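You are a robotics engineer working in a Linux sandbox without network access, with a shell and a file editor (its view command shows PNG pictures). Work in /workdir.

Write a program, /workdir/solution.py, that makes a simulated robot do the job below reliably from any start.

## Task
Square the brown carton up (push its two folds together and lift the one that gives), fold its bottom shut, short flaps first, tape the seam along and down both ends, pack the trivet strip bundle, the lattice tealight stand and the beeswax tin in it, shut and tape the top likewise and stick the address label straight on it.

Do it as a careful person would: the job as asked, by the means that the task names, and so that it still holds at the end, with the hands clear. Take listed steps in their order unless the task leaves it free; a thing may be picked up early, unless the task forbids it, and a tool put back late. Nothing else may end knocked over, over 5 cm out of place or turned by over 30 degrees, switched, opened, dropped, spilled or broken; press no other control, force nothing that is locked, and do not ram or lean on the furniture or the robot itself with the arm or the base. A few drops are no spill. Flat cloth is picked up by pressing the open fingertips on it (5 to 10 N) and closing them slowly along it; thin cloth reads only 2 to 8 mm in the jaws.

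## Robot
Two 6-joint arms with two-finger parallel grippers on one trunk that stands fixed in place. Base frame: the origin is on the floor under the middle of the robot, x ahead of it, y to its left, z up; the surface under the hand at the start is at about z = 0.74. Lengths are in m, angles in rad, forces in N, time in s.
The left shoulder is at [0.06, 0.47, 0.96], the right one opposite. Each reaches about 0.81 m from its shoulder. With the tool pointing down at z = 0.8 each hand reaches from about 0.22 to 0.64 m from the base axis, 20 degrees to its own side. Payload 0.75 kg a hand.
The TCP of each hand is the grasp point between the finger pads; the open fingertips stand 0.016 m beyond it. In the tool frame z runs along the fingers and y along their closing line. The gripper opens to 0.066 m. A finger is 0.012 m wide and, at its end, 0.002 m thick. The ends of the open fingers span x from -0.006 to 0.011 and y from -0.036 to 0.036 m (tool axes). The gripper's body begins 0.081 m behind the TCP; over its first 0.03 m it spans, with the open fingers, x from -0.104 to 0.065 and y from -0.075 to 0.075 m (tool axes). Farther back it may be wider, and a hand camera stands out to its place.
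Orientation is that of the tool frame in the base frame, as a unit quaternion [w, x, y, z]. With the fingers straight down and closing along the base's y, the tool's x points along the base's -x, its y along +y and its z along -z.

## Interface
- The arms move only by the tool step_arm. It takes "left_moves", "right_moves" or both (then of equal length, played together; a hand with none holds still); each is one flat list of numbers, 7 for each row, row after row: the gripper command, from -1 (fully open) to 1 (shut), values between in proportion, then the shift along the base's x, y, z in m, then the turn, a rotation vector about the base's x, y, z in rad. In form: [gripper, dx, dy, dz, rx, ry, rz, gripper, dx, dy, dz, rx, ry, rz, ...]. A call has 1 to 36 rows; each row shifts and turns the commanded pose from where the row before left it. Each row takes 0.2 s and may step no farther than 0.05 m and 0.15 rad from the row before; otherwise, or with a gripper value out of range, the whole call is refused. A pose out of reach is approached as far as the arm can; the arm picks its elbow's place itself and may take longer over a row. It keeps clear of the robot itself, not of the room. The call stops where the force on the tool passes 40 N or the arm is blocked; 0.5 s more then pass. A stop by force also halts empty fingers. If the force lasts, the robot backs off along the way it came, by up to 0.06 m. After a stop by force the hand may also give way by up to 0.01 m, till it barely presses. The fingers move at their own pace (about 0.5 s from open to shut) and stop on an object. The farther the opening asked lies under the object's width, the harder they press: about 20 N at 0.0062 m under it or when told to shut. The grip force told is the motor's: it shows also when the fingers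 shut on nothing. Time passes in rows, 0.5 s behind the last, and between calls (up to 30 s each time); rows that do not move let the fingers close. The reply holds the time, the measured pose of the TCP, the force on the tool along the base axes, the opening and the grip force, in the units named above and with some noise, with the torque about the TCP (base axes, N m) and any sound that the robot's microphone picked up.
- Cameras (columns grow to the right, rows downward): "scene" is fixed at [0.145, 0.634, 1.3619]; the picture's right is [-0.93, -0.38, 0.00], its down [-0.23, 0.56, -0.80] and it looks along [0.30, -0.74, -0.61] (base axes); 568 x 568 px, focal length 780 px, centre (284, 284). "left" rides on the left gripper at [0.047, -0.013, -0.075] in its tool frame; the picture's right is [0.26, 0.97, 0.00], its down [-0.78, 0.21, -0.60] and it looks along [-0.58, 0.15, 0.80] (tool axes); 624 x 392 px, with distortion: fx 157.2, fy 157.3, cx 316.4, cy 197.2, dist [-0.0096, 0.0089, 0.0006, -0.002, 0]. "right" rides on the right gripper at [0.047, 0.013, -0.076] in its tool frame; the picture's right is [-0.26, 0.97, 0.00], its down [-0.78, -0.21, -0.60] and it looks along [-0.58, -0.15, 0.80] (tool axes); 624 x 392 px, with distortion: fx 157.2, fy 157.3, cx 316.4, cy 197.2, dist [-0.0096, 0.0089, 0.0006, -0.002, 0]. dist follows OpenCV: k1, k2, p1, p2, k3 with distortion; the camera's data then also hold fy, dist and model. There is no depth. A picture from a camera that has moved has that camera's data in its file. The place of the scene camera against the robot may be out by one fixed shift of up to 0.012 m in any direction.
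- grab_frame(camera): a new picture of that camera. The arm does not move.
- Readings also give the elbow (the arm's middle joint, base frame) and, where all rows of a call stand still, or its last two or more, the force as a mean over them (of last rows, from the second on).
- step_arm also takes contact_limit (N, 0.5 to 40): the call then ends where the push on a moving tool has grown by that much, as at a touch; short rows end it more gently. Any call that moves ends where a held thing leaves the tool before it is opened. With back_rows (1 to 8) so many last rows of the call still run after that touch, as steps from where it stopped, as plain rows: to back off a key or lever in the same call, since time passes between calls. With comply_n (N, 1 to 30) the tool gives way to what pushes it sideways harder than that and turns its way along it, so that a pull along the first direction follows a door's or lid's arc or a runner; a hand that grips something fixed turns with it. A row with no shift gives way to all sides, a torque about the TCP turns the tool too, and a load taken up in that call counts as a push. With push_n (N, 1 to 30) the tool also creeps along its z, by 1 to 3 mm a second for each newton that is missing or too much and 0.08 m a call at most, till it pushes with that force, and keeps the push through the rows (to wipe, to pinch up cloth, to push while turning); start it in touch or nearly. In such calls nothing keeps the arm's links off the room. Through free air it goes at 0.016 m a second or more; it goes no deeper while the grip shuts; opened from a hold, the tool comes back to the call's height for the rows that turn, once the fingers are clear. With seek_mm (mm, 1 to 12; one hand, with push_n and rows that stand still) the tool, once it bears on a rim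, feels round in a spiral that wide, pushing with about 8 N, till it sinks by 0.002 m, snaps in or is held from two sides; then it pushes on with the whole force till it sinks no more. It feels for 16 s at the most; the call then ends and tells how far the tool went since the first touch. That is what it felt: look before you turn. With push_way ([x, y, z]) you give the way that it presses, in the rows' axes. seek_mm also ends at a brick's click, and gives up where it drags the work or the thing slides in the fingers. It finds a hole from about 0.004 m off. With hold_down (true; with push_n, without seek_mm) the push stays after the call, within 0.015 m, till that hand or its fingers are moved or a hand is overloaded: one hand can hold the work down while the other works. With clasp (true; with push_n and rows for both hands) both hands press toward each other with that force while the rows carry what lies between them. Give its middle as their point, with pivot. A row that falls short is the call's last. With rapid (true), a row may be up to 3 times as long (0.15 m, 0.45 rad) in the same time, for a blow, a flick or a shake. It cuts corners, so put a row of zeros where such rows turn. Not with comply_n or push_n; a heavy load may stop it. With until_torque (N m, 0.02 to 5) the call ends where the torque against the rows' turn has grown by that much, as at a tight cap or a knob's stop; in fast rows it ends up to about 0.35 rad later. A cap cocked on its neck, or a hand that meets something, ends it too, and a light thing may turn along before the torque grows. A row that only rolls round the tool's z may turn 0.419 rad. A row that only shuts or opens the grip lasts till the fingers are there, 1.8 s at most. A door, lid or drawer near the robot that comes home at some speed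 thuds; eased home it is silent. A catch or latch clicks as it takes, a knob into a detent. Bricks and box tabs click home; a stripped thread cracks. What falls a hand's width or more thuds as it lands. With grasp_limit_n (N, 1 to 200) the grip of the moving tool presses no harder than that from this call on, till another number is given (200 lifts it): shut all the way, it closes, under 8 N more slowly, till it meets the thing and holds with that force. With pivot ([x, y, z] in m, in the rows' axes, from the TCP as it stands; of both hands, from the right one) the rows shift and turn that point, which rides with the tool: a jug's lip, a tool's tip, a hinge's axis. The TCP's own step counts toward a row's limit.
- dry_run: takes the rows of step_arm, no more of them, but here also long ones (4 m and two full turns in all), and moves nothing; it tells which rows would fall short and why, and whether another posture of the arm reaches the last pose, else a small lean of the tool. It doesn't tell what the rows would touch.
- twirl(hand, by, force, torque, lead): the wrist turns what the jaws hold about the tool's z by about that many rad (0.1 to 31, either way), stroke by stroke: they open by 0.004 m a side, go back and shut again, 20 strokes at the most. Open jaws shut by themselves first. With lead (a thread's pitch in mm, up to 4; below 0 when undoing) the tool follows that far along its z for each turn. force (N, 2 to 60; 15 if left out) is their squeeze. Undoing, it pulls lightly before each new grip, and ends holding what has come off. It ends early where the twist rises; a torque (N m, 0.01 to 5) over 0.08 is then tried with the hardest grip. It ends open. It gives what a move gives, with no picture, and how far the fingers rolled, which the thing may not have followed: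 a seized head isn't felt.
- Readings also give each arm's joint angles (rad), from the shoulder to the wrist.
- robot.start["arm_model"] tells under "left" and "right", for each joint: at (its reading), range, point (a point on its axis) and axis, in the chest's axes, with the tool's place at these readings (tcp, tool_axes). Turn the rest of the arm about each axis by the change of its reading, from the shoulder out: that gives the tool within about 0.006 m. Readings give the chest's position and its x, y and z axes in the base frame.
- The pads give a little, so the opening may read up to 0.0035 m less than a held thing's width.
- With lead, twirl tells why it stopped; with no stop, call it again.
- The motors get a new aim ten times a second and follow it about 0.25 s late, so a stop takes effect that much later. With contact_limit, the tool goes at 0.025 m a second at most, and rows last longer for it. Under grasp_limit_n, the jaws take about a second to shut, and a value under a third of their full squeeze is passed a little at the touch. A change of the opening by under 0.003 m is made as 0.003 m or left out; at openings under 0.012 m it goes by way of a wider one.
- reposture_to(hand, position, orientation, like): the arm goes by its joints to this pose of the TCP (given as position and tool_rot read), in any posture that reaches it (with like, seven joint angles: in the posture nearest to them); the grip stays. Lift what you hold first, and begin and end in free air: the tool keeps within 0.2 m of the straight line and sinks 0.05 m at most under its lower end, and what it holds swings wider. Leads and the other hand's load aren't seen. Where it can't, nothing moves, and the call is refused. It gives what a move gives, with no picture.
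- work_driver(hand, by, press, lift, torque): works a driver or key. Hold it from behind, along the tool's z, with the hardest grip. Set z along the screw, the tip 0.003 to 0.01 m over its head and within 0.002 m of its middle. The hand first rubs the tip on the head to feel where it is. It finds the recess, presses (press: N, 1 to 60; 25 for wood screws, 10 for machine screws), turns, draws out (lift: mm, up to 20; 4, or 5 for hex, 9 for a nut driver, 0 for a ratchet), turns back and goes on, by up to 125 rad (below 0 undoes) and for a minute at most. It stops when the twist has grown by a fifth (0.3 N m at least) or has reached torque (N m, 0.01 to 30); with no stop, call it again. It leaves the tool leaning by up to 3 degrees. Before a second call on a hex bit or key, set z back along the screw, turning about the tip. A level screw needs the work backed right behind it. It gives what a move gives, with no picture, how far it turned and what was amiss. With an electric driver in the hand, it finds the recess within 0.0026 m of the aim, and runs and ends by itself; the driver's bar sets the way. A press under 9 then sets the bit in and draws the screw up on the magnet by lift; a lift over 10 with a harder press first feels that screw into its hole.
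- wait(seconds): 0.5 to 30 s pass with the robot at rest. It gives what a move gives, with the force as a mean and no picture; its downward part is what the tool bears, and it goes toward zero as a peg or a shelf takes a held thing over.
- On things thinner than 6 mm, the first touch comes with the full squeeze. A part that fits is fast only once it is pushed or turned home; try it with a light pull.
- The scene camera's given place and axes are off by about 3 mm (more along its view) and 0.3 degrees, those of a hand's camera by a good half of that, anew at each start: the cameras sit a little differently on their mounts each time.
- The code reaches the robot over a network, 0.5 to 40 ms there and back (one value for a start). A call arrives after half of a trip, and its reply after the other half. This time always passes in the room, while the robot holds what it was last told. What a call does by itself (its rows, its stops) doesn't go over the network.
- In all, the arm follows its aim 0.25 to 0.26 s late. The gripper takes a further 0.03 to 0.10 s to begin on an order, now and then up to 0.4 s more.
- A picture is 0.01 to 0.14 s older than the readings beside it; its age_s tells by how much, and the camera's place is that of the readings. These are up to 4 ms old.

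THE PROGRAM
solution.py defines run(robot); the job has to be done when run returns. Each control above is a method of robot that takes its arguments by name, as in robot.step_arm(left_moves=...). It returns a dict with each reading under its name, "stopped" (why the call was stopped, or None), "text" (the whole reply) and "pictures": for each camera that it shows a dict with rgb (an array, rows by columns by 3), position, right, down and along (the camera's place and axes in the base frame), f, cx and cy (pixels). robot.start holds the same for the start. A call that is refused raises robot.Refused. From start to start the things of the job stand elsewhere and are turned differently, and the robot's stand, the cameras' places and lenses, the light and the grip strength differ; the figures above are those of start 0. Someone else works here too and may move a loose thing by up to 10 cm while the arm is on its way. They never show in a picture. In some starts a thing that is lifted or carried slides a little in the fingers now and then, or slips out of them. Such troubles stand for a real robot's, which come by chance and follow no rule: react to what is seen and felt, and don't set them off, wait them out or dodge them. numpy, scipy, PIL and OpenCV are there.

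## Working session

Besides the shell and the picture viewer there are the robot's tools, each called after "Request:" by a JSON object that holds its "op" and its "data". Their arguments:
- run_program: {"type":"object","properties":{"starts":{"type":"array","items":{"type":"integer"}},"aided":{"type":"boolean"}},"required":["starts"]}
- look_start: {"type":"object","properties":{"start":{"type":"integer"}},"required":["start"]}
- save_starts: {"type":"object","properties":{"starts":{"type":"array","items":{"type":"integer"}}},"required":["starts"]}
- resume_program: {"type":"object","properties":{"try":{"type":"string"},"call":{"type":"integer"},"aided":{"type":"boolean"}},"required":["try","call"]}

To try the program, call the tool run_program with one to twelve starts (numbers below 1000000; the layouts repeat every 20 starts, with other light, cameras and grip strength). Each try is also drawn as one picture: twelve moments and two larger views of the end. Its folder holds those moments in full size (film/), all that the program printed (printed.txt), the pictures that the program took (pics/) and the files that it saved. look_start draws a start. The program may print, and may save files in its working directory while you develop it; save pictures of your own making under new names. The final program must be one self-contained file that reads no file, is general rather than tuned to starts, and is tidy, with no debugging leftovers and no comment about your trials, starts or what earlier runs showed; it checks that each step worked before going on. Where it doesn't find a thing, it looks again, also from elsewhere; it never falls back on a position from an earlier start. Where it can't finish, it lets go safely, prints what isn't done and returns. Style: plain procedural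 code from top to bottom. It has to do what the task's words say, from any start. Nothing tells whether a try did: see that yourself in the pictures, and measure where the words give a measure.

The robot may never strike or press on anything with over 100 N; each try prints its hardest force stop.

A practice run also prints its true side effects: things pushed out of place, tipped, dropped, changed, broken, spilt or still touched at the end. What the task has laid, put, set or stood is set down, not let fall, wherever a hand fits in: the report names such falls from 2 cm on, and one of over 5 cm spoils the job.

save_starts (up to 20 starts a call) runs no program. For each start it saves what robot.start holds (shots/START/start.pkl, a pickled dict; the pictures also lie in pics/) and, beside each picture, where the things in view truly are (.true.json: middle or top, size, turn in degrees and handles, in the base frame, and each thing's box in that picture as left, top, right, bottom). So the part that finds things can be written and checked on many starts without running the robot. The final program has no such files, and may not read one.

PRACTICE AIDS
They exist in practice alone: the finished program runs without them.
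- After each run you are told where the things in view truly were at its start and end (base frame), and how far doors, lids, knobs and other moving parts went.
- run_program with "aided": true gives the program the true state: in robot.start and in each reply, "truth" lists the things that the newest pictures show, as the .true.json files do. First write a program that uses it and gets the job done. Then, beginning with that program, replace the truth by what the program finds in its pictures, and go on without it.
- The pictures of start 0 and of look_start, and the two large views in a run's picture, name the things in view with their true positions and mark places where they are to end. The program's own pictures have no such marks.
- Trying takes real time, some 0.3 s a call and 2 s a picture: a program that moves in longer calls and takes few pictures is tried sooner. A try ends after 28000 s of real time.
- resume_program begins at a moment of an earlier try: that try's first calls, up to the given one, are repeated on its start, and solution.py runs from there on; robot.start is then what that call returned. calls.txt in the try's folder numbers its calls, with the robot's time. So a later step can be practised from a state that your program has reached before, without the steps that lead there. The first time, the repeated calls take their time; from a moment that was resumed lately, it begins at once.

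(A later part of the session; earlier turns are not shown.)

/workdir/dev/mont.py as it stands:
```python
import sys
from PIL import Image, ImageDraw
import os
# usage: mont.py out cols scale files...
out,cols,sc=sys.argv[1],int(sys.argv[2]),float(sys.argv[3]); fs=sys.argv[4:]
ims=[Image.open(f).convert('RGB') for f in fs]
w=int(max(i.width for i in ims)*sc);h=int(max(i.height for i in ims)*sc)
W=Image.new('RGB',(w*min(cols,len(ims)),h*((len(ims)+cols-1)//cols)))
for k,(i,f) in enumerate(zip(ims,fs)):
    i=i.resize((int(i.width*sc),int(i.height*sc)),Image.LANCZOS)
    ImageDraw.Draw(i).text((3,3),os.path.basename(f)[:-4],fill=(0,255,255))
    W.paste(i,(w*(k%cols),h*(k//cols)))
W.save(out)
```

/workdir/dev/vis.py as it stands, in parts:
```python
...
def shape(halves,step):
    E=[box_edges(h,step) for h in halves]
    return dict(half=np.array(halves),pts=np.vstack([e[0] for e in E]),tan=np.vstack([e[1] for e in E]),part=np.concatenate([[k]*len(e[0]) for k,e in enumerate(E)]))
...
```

View /tmp/m.png

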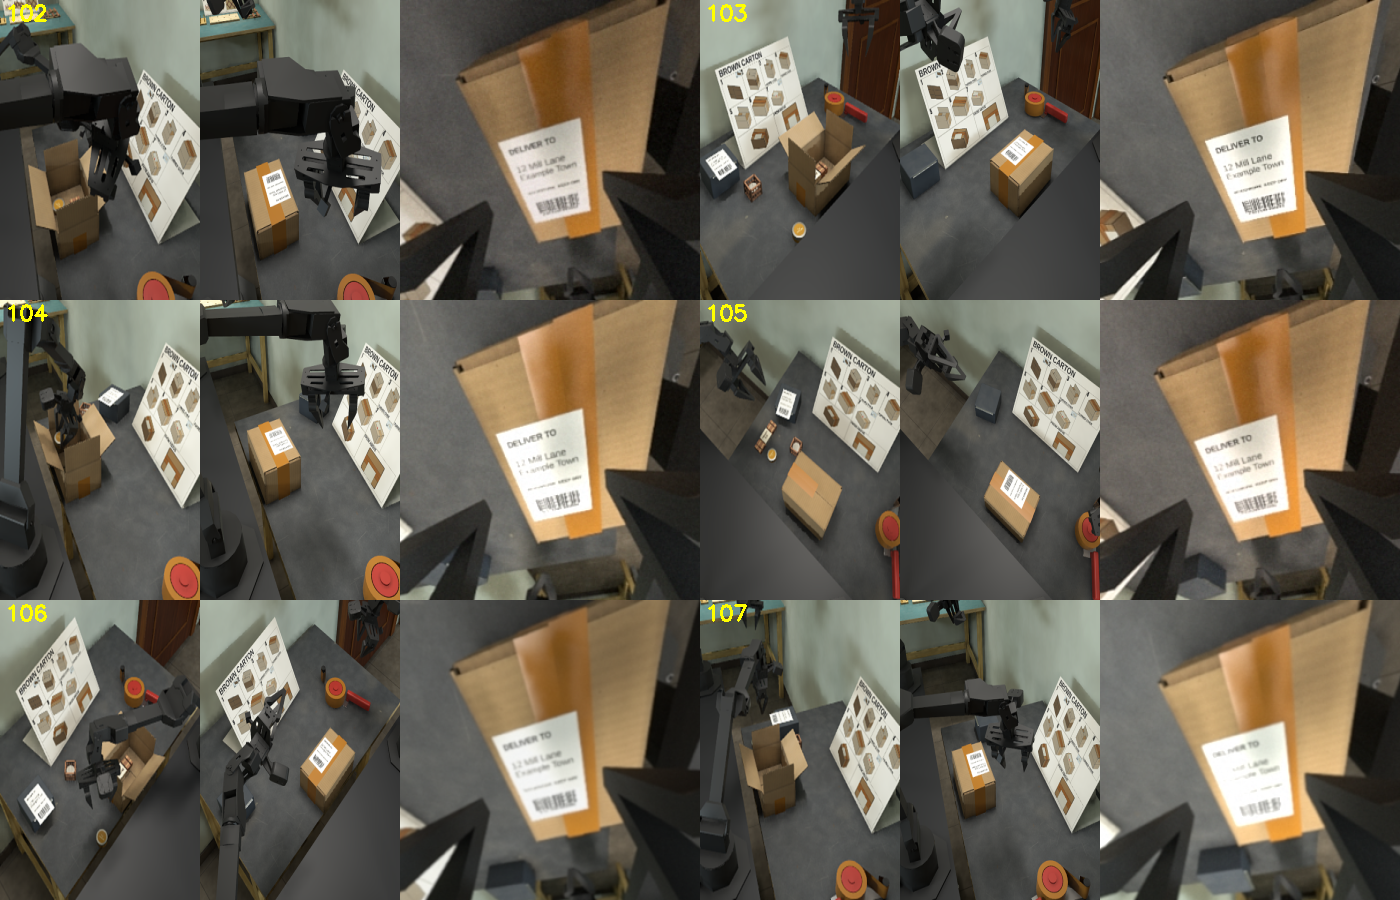

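```bash
cd /workdir; cat > dev/bottoms.py <<'E'
import sys,glob,cv2,numpy as np
T=[]
for d in sorted(glob.glob('/workdir/runs/14[34]_*'),key=lambda d:int(d.split('start')[1])):
    L=[l.split() for l in open(d+'/calls.txt')]; L=[l for l in L if l[0].isdigit()]
    R=[int(l[0]) for l in L if l[3]=='reposture_to']; pairs=[a for a,b in zip(R,R[1:]) if b-a==2]
    G=[int(l[0]) for l in L if l[3]=='grab_frame']
    P=sorted([p for p in glob.glob(d+'/pics/*.png') if not p.split('/')[-1].startswith('000')],key=lambda p:int(p.split('/')[-1].split('_')[0]))
    assert len(P)==len(G),(d,len(P),len(G))
    k=next(i for i,g in enumerate(G) if g>pairs[-2])
    r=np.hstack([cv2.resize(cv2.imread(P[k+j])[0:330,140:490],(233,220),interpolation=cv2.INTER_AREA) for j in (0,1)]); cv2.putText(r,d.split('start')[1],(5,20),0,0.7,(0,255,255),2); T.append(r)
cv2.imwrite('/tmp/m.png',np.vstack([np.hstack(T[i:i+3]) for i in range(0,12,3)]))
E
python3 dev/bottoms.py && echo ok
```

```text
ok
```

View /tmp/m.png

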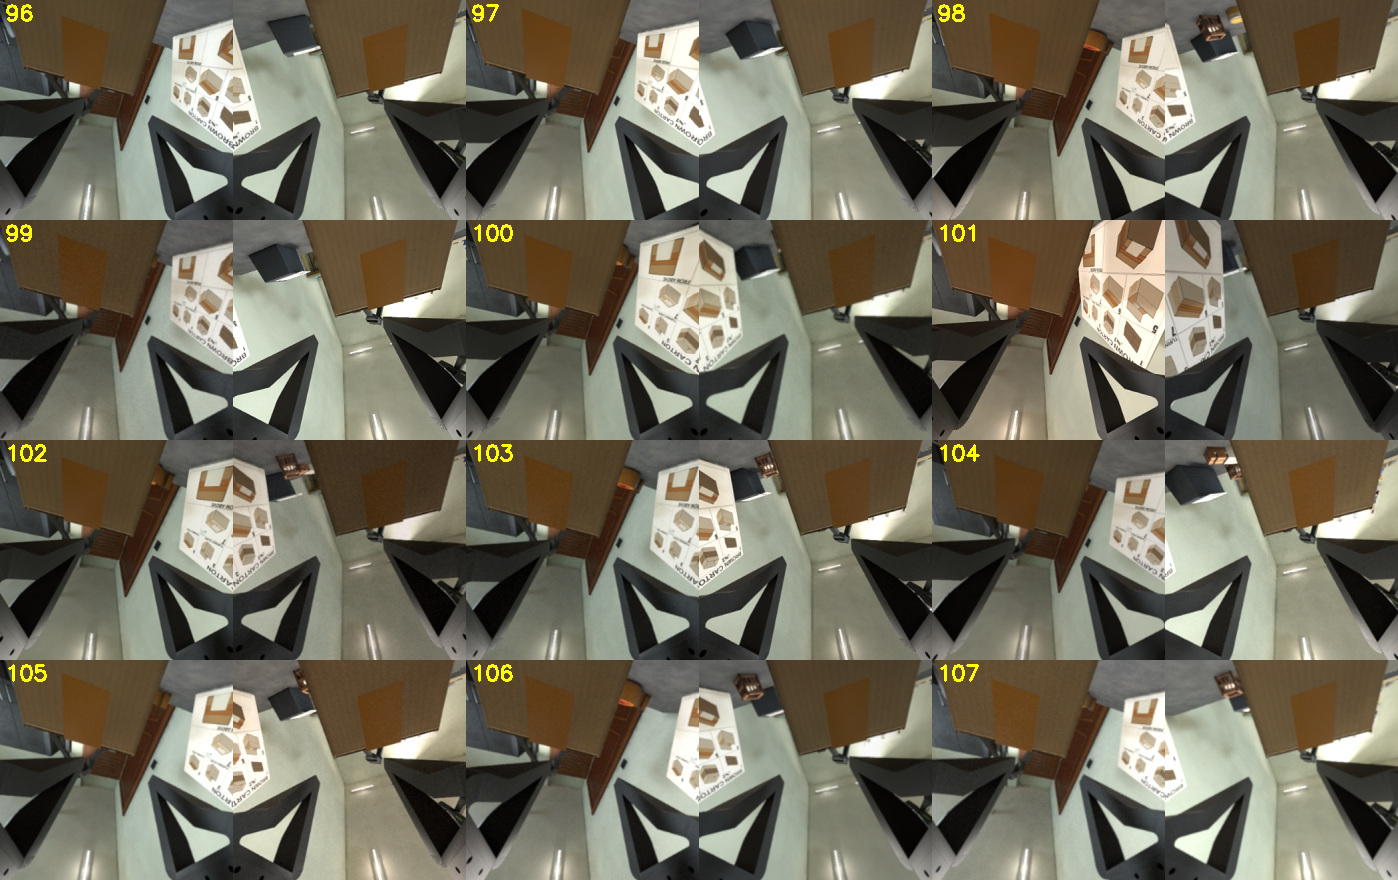

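```bash
cd /workdir; cat > dev/seams.py <<'E'
import sys,glob,cv2,numpy as np
d='/workdir/runs/144_start105'
L=[l.split() for l in open(d+'/calls.txt')]; L=[l for l in L if l[0].isdigit()]
G=[int(l[0]) for l in L if l[3]=='grab_frame']
P=sorted([p for p in glob.glob(d+'/pics/*.png') if not p.split('/')[-1].startswith('000')],key=lambda p:int(p.split('/')[-1].split('_')[0]))
k=next(i for i,g in enumerate(G) if g>603)
print(' '.join(P[k+j] for j in (-3,-2,-1,2,3,4)))
E
python3 dev/mont.py /tmp/m.png 3 0.6 $(python3 dev/seams.py) && echo ok
cmp solution.py /tmp/v143.py && cmp solution.py runs/144_start107/solution.py && echo same; wc -l solution.py; sed -n 1,22p solution.py; grep -n -i "open(\|pickle\|truth\|/workdir\|trial\|debug\|start [0-9]\|run [0-9]\|TODO\|^class " solution.py; python3 -m pyflakes solution.py 2>&1 | head -5; grep -n "^ *#\|  # " solution.py | grep -v -- "-----" | cut -c1-130 | head -30
```

```text
ok
same
2506 solution.py
"""Erects a carton, tapes its bottom, packs three goods, tapes its top and labels it.

The program first calibrates both arms and all cameras on the flat carton. From then on it
fits a model of the carton to the edges in its pictures before and after every step.
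Lengths are in m, forces in N, joint angles in rad and all other angles in degrees.
"""
import contextlib
import functools
import itertools

import cv2
import numpy as np
from scipy.ndimage import maximum_filter1d
from scipy.spatial.transform import Rotation

X, Y, Z = np.eye(3)
NIL = np.zeros(3)
TABLE = 0.74


# ---------------------------------------------------------------- geometry

python3.13: No module named pyflakes
184:# An aim is (position, axes, opening, push); what is left out or None stays as it is, except
185:# that the push goes back to zero. Aims are true poses: the joints' zero errors, sag and
186:# friction are made up for, and a push is made by commanding the soft joints past the aim.
508:# Things are modelled as boxes: (middles, axes, half sizes), one row for each box.
674:# Its x runs along the long walls and its z toward the top flaps. The walls are numbered
675:# round it, 0 and 2 being the long ones; flaps 0 to 3 are their top flaps and 4 to 7 their
676:# bottom flaps. A flap's angle is 0 in line with its wall and 90 when shut, and the corner
677:# angle between walls 0 and 3 is 2 when the carton lies flat and 90 when it is square.
686:# One belief holds the joints' zero errors, the cameras' mounts and the carton's state.
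899:# A look has the merit from which a match is sure, its extent, the headings to try and a list
900:# of (colour, height, outline); an outline gives the distance to its edge.
953:# Points in the gun's red handle and in its brown roll for each way that it can lie: on either side,
954:# placed by its handle, or standing on its roll, by which it is then placed, with the handle at some tilt.
1878:# The gun's x runs along its handle to its head and its y toward its roll. It is gripped from
1879:# above as it lies, and swings down in the fingers as it is lifted. While it is held, GUN has
1880:# its place in the tool's axes and how far it is turned there.
2271:# A place of the label is its middle and the direction away from the end that is pinched.
2272:# A pinch is the pitch and the twist of the left hand against it, and the side of the camera.
```

View /tmp/m.png

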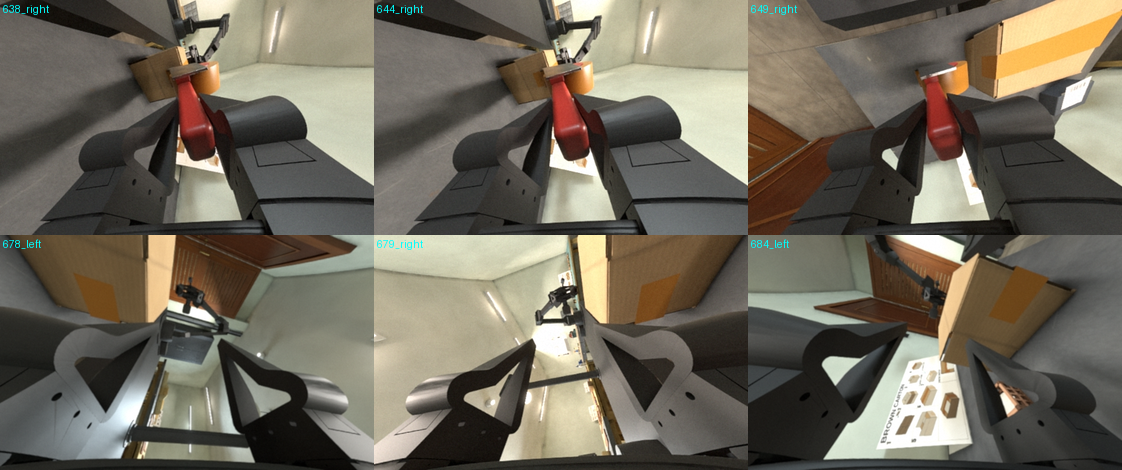

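```bash
cd /workdir; cat runs/14[34]_*/printed.txt | cut -c1-110; for d in runs/14[34]_*; do echo -n "$(basename $d | cut -d_ -f2):$(grep -c grab_frame $d/calls.txt) "; done; echo; for s in 104:685 105:214 105:282 105:403; do python3 - <<E
import glob
s,n='$s'.split(':'); d='/workdir/runs/144_start'+s
L=[l.split() for l in open(d+'/calls.txt')]; G=[int(l[0]) for l in L if l[0].isdigit() and l[3]=='grab_frame']
P=sorted([p for p in glob.glob(d+'/pics/*.png') if not p.split('/')[-1].startswith('000')],key=lambda p:int(p.split('/')[-1].split('_')[0]))
k=next(i for i,g in enumerate(G) if g>int(n)); print(P[k-1],P[k+2])
E
done > /tmp/l.txt; python3 dev/mont.py /tmp/m2.png 4 0.5 $(cat /tmp/l.txt) && echo ok
```

```text
Trying again, as a move was cut short (stopped in row 1 (left hand): the force on the tool passed its limit at
Trying again, as a move was cut short (stopped in row 4 (right hand): the held thing left the tool; the comman
Trying again, as a move was cut short (stopped in row 4 (right hand): the held thing left the tool; the comman
Trying again, as a move was cut short (stopped in row 5 (right hand): the held thing left the tool; the comman
Trying again, as the tape gun is not in the hand as it should be.
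Trying again, as a move was cut short (stopped in row 3 (right hand): the held thing left the tool; the comman
start100:147 start101:137 start96:147 start97:143 start98:143 start99:151 start102:140 start103:141 start104:169 start105:206 start106:148 start107:150 
ok
```

```bash
cd /workdir; sed -e 's/r=np.hstack(\[cv2.resize(cv2.imread(P\[k+j\])\[0:330,140:490\],(233,220),interpolation=cv2.INTER_AREA) for j in (0,1)\])/r=np.hstack([cv2.resize(cv2.imread(P[j])[0:200,324:624],(225,150),interpolation=cv2.INTER_AREA) for j in (k-1,-4)])/' dev/bottoms.py > dev/seams2.py; python3 dev/seams2.py && python3 - <<'E'
import cv2,numpy as np
a,b=cv2.imread('/tmp/m.png'),cv2.imread('/tmp/m2.png'); b=cv2.resize(b,(a.shape[1],b.shape[0]*a.shape[1]//b.shape[1])); cv2.imwrite('/tmp/m.png',np.vstack([a,b])); print('ok')
E
```

```text
ok
```

View /tmp/m.png

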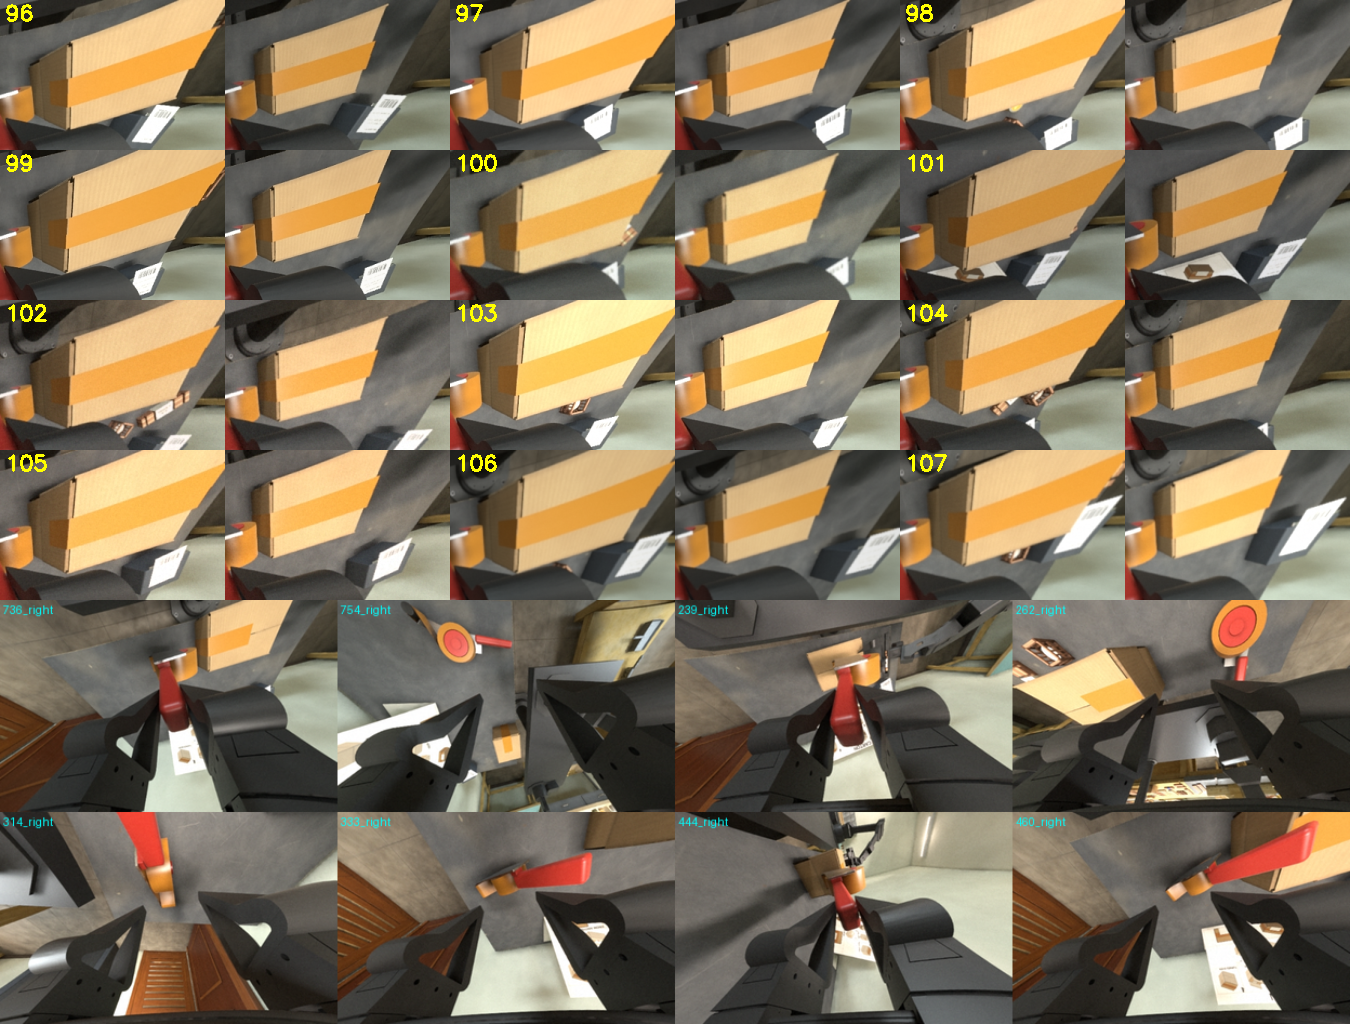

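```bash
cd /workdir; python3 - <<'E'
import glob
for d in ['runs/140_start93']+sorted(glob.glob('runs/14[34]_*'),key=lambda d:int(d.split('start')[1])):
    L=[l.split() for l in open(d+'/calls.txt')]; L=[l for l in L if l[0].isdigit()]
    t=[float(l[1]) for l in L]; G=[i for i,l in enumerate(L) if l[3]=='grab_frame']
    P=sorted([p for p in glob.glob(d+'/pics/*.png') if not p.split('/')[-1].startswith('000')],key=lambda p:int(p.split('/')[-1].split('_')[0]))
    hit=[k for k in range(14,len(G)-2) if all(3<=G[j+1]-G[j]<=6 and t[G[j+1]]-t[G[j]]>5 for j in (k,k+1))]
    print(d[5:],[(G[k]+1,P[k].split('/')[-1][:-4]) for k in hit if k-1 not in hit])
E
cmp solution.py runs/144_start107/solution.py && echo same
```

```text
140_start93 [(53, '067_right'), (436, '484_left'), (524, '576_left')]
143_start96 [(50, '064_left'), (378, '422_right')]
143_start97 [(334, '377_right'), (632, '687_right')]
143_start98 [(216, '253_right')]
143_start99 [(51, '065_right'), (112, '136_right')]
143_start100 [(461, '510_left')]
143_start101 []
144_start102 [(39, '050_right'), (580, '632_right')]
144_start103 [(59, '076_right')]
144_start104 [(65, '084_right'), (478, '530_left'), (692, '750_right')]
144_start105 [(221, '257_right'), (256, '295_right'), (289, '330_right'), (332, '376_right'), (410, '457_right'), (444, '493_right'), (899, '960_right')]
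144_start106 [(314, '356_right'), (625, '679_right'), (708, '764_right')]
144_start107 [(429, '477_left'), (687, '744_right')]
same
```

```bash
cd /workdir; python3 - <<'E' > /tmp/l.txt
import glob,sys
for d,n in (('143_start96',50),('143_start100',461),('144_start104',478),('144_start107',429),('144_start106',314)):
    d='runs/'+d; L=[l.split() for l in open(d+'/calls.txt')]; L=[l for l in L if l[0].isdigit()]; G=[int(l[0]) for l in L if l[3]=='grab_frame']
    P=sorted([p for p in glob.glob(d+'/pics/*.png') if not p.split('/')[-1].startswith('000')],key=lambda p:int(p.split('/')[-1].split('_')[0]))
    k=G.index(n); print(*[P[k+j] for j in (-2,-1,0,1,3)]); print(d,G[k-2:k+5],file=sys.stderr)
E
python3 dev/mont.py /tmp/m.png 5 0.44 $(cat /tmp/l.txt) && echo ok
```

```text
okruns/143_start96 [27, 32, 50, 53, 56, 61, 78]
runs/143_start100 [434, 451, 461, 464, 467, 471, 486]
runs/144_start104 [450, 464, 478, 481, 484, 489, 496]
runs/144_start107 [416, 421, 429, 432, 435, 439, 453]
runs/144_start106 [307, 313, 314, 318, 324, 326, 332]
```

View /tmp/m.png

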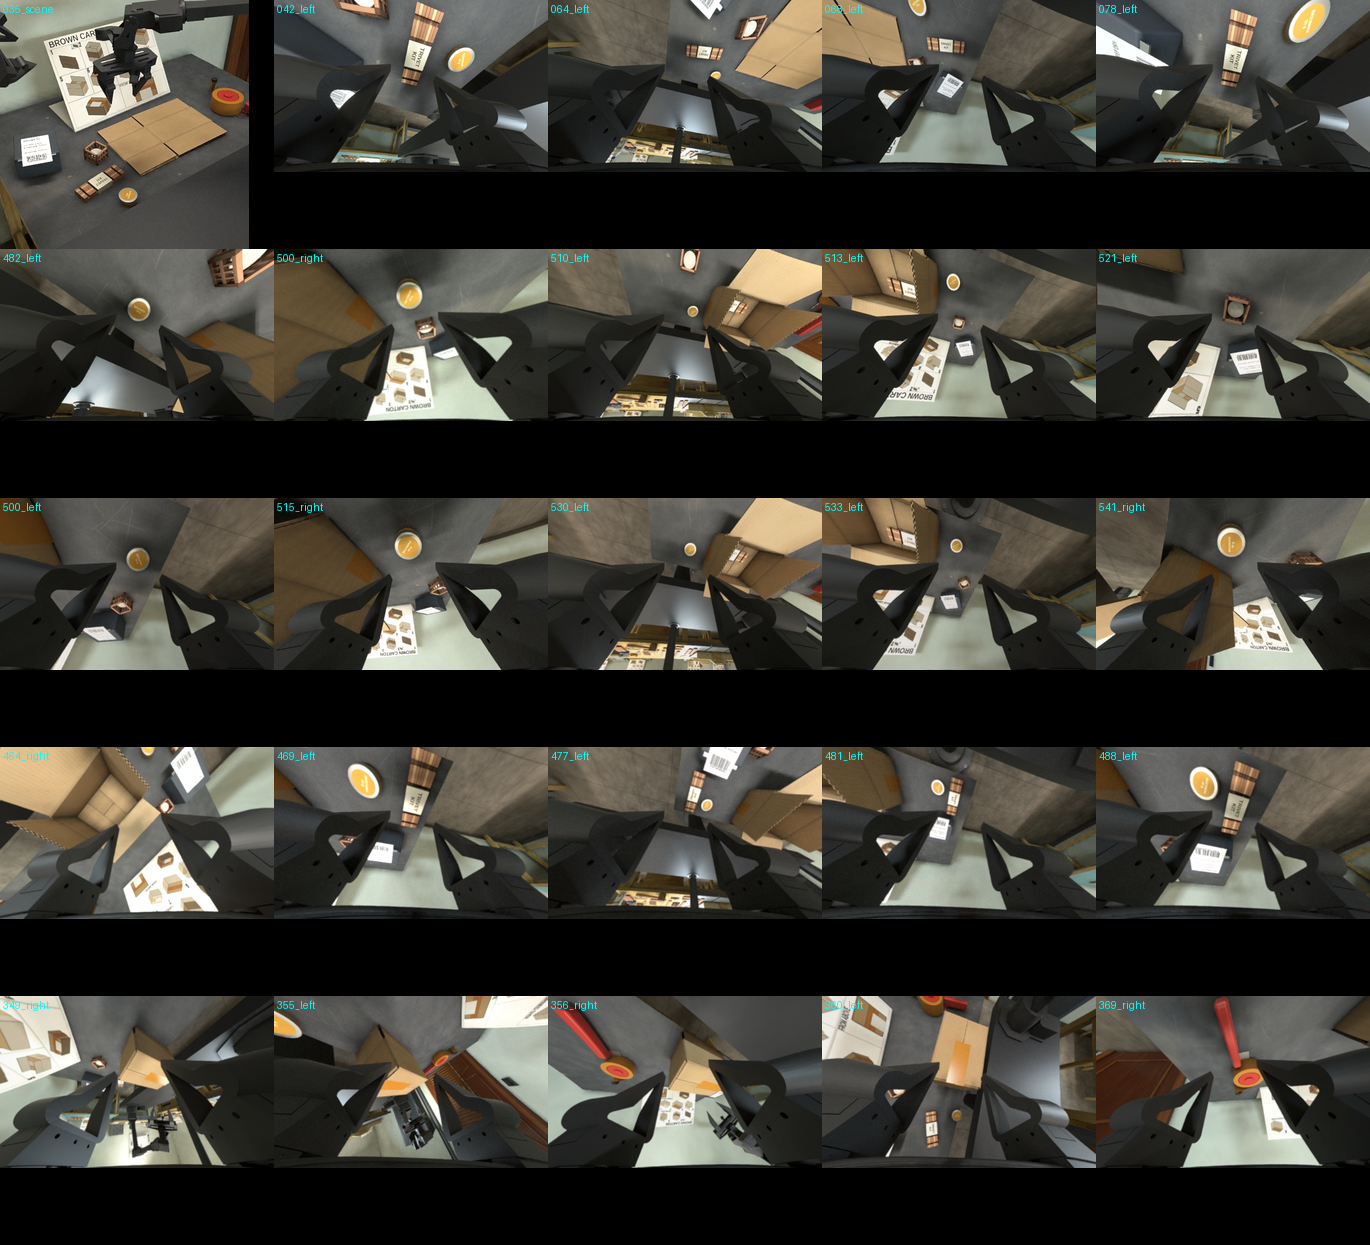

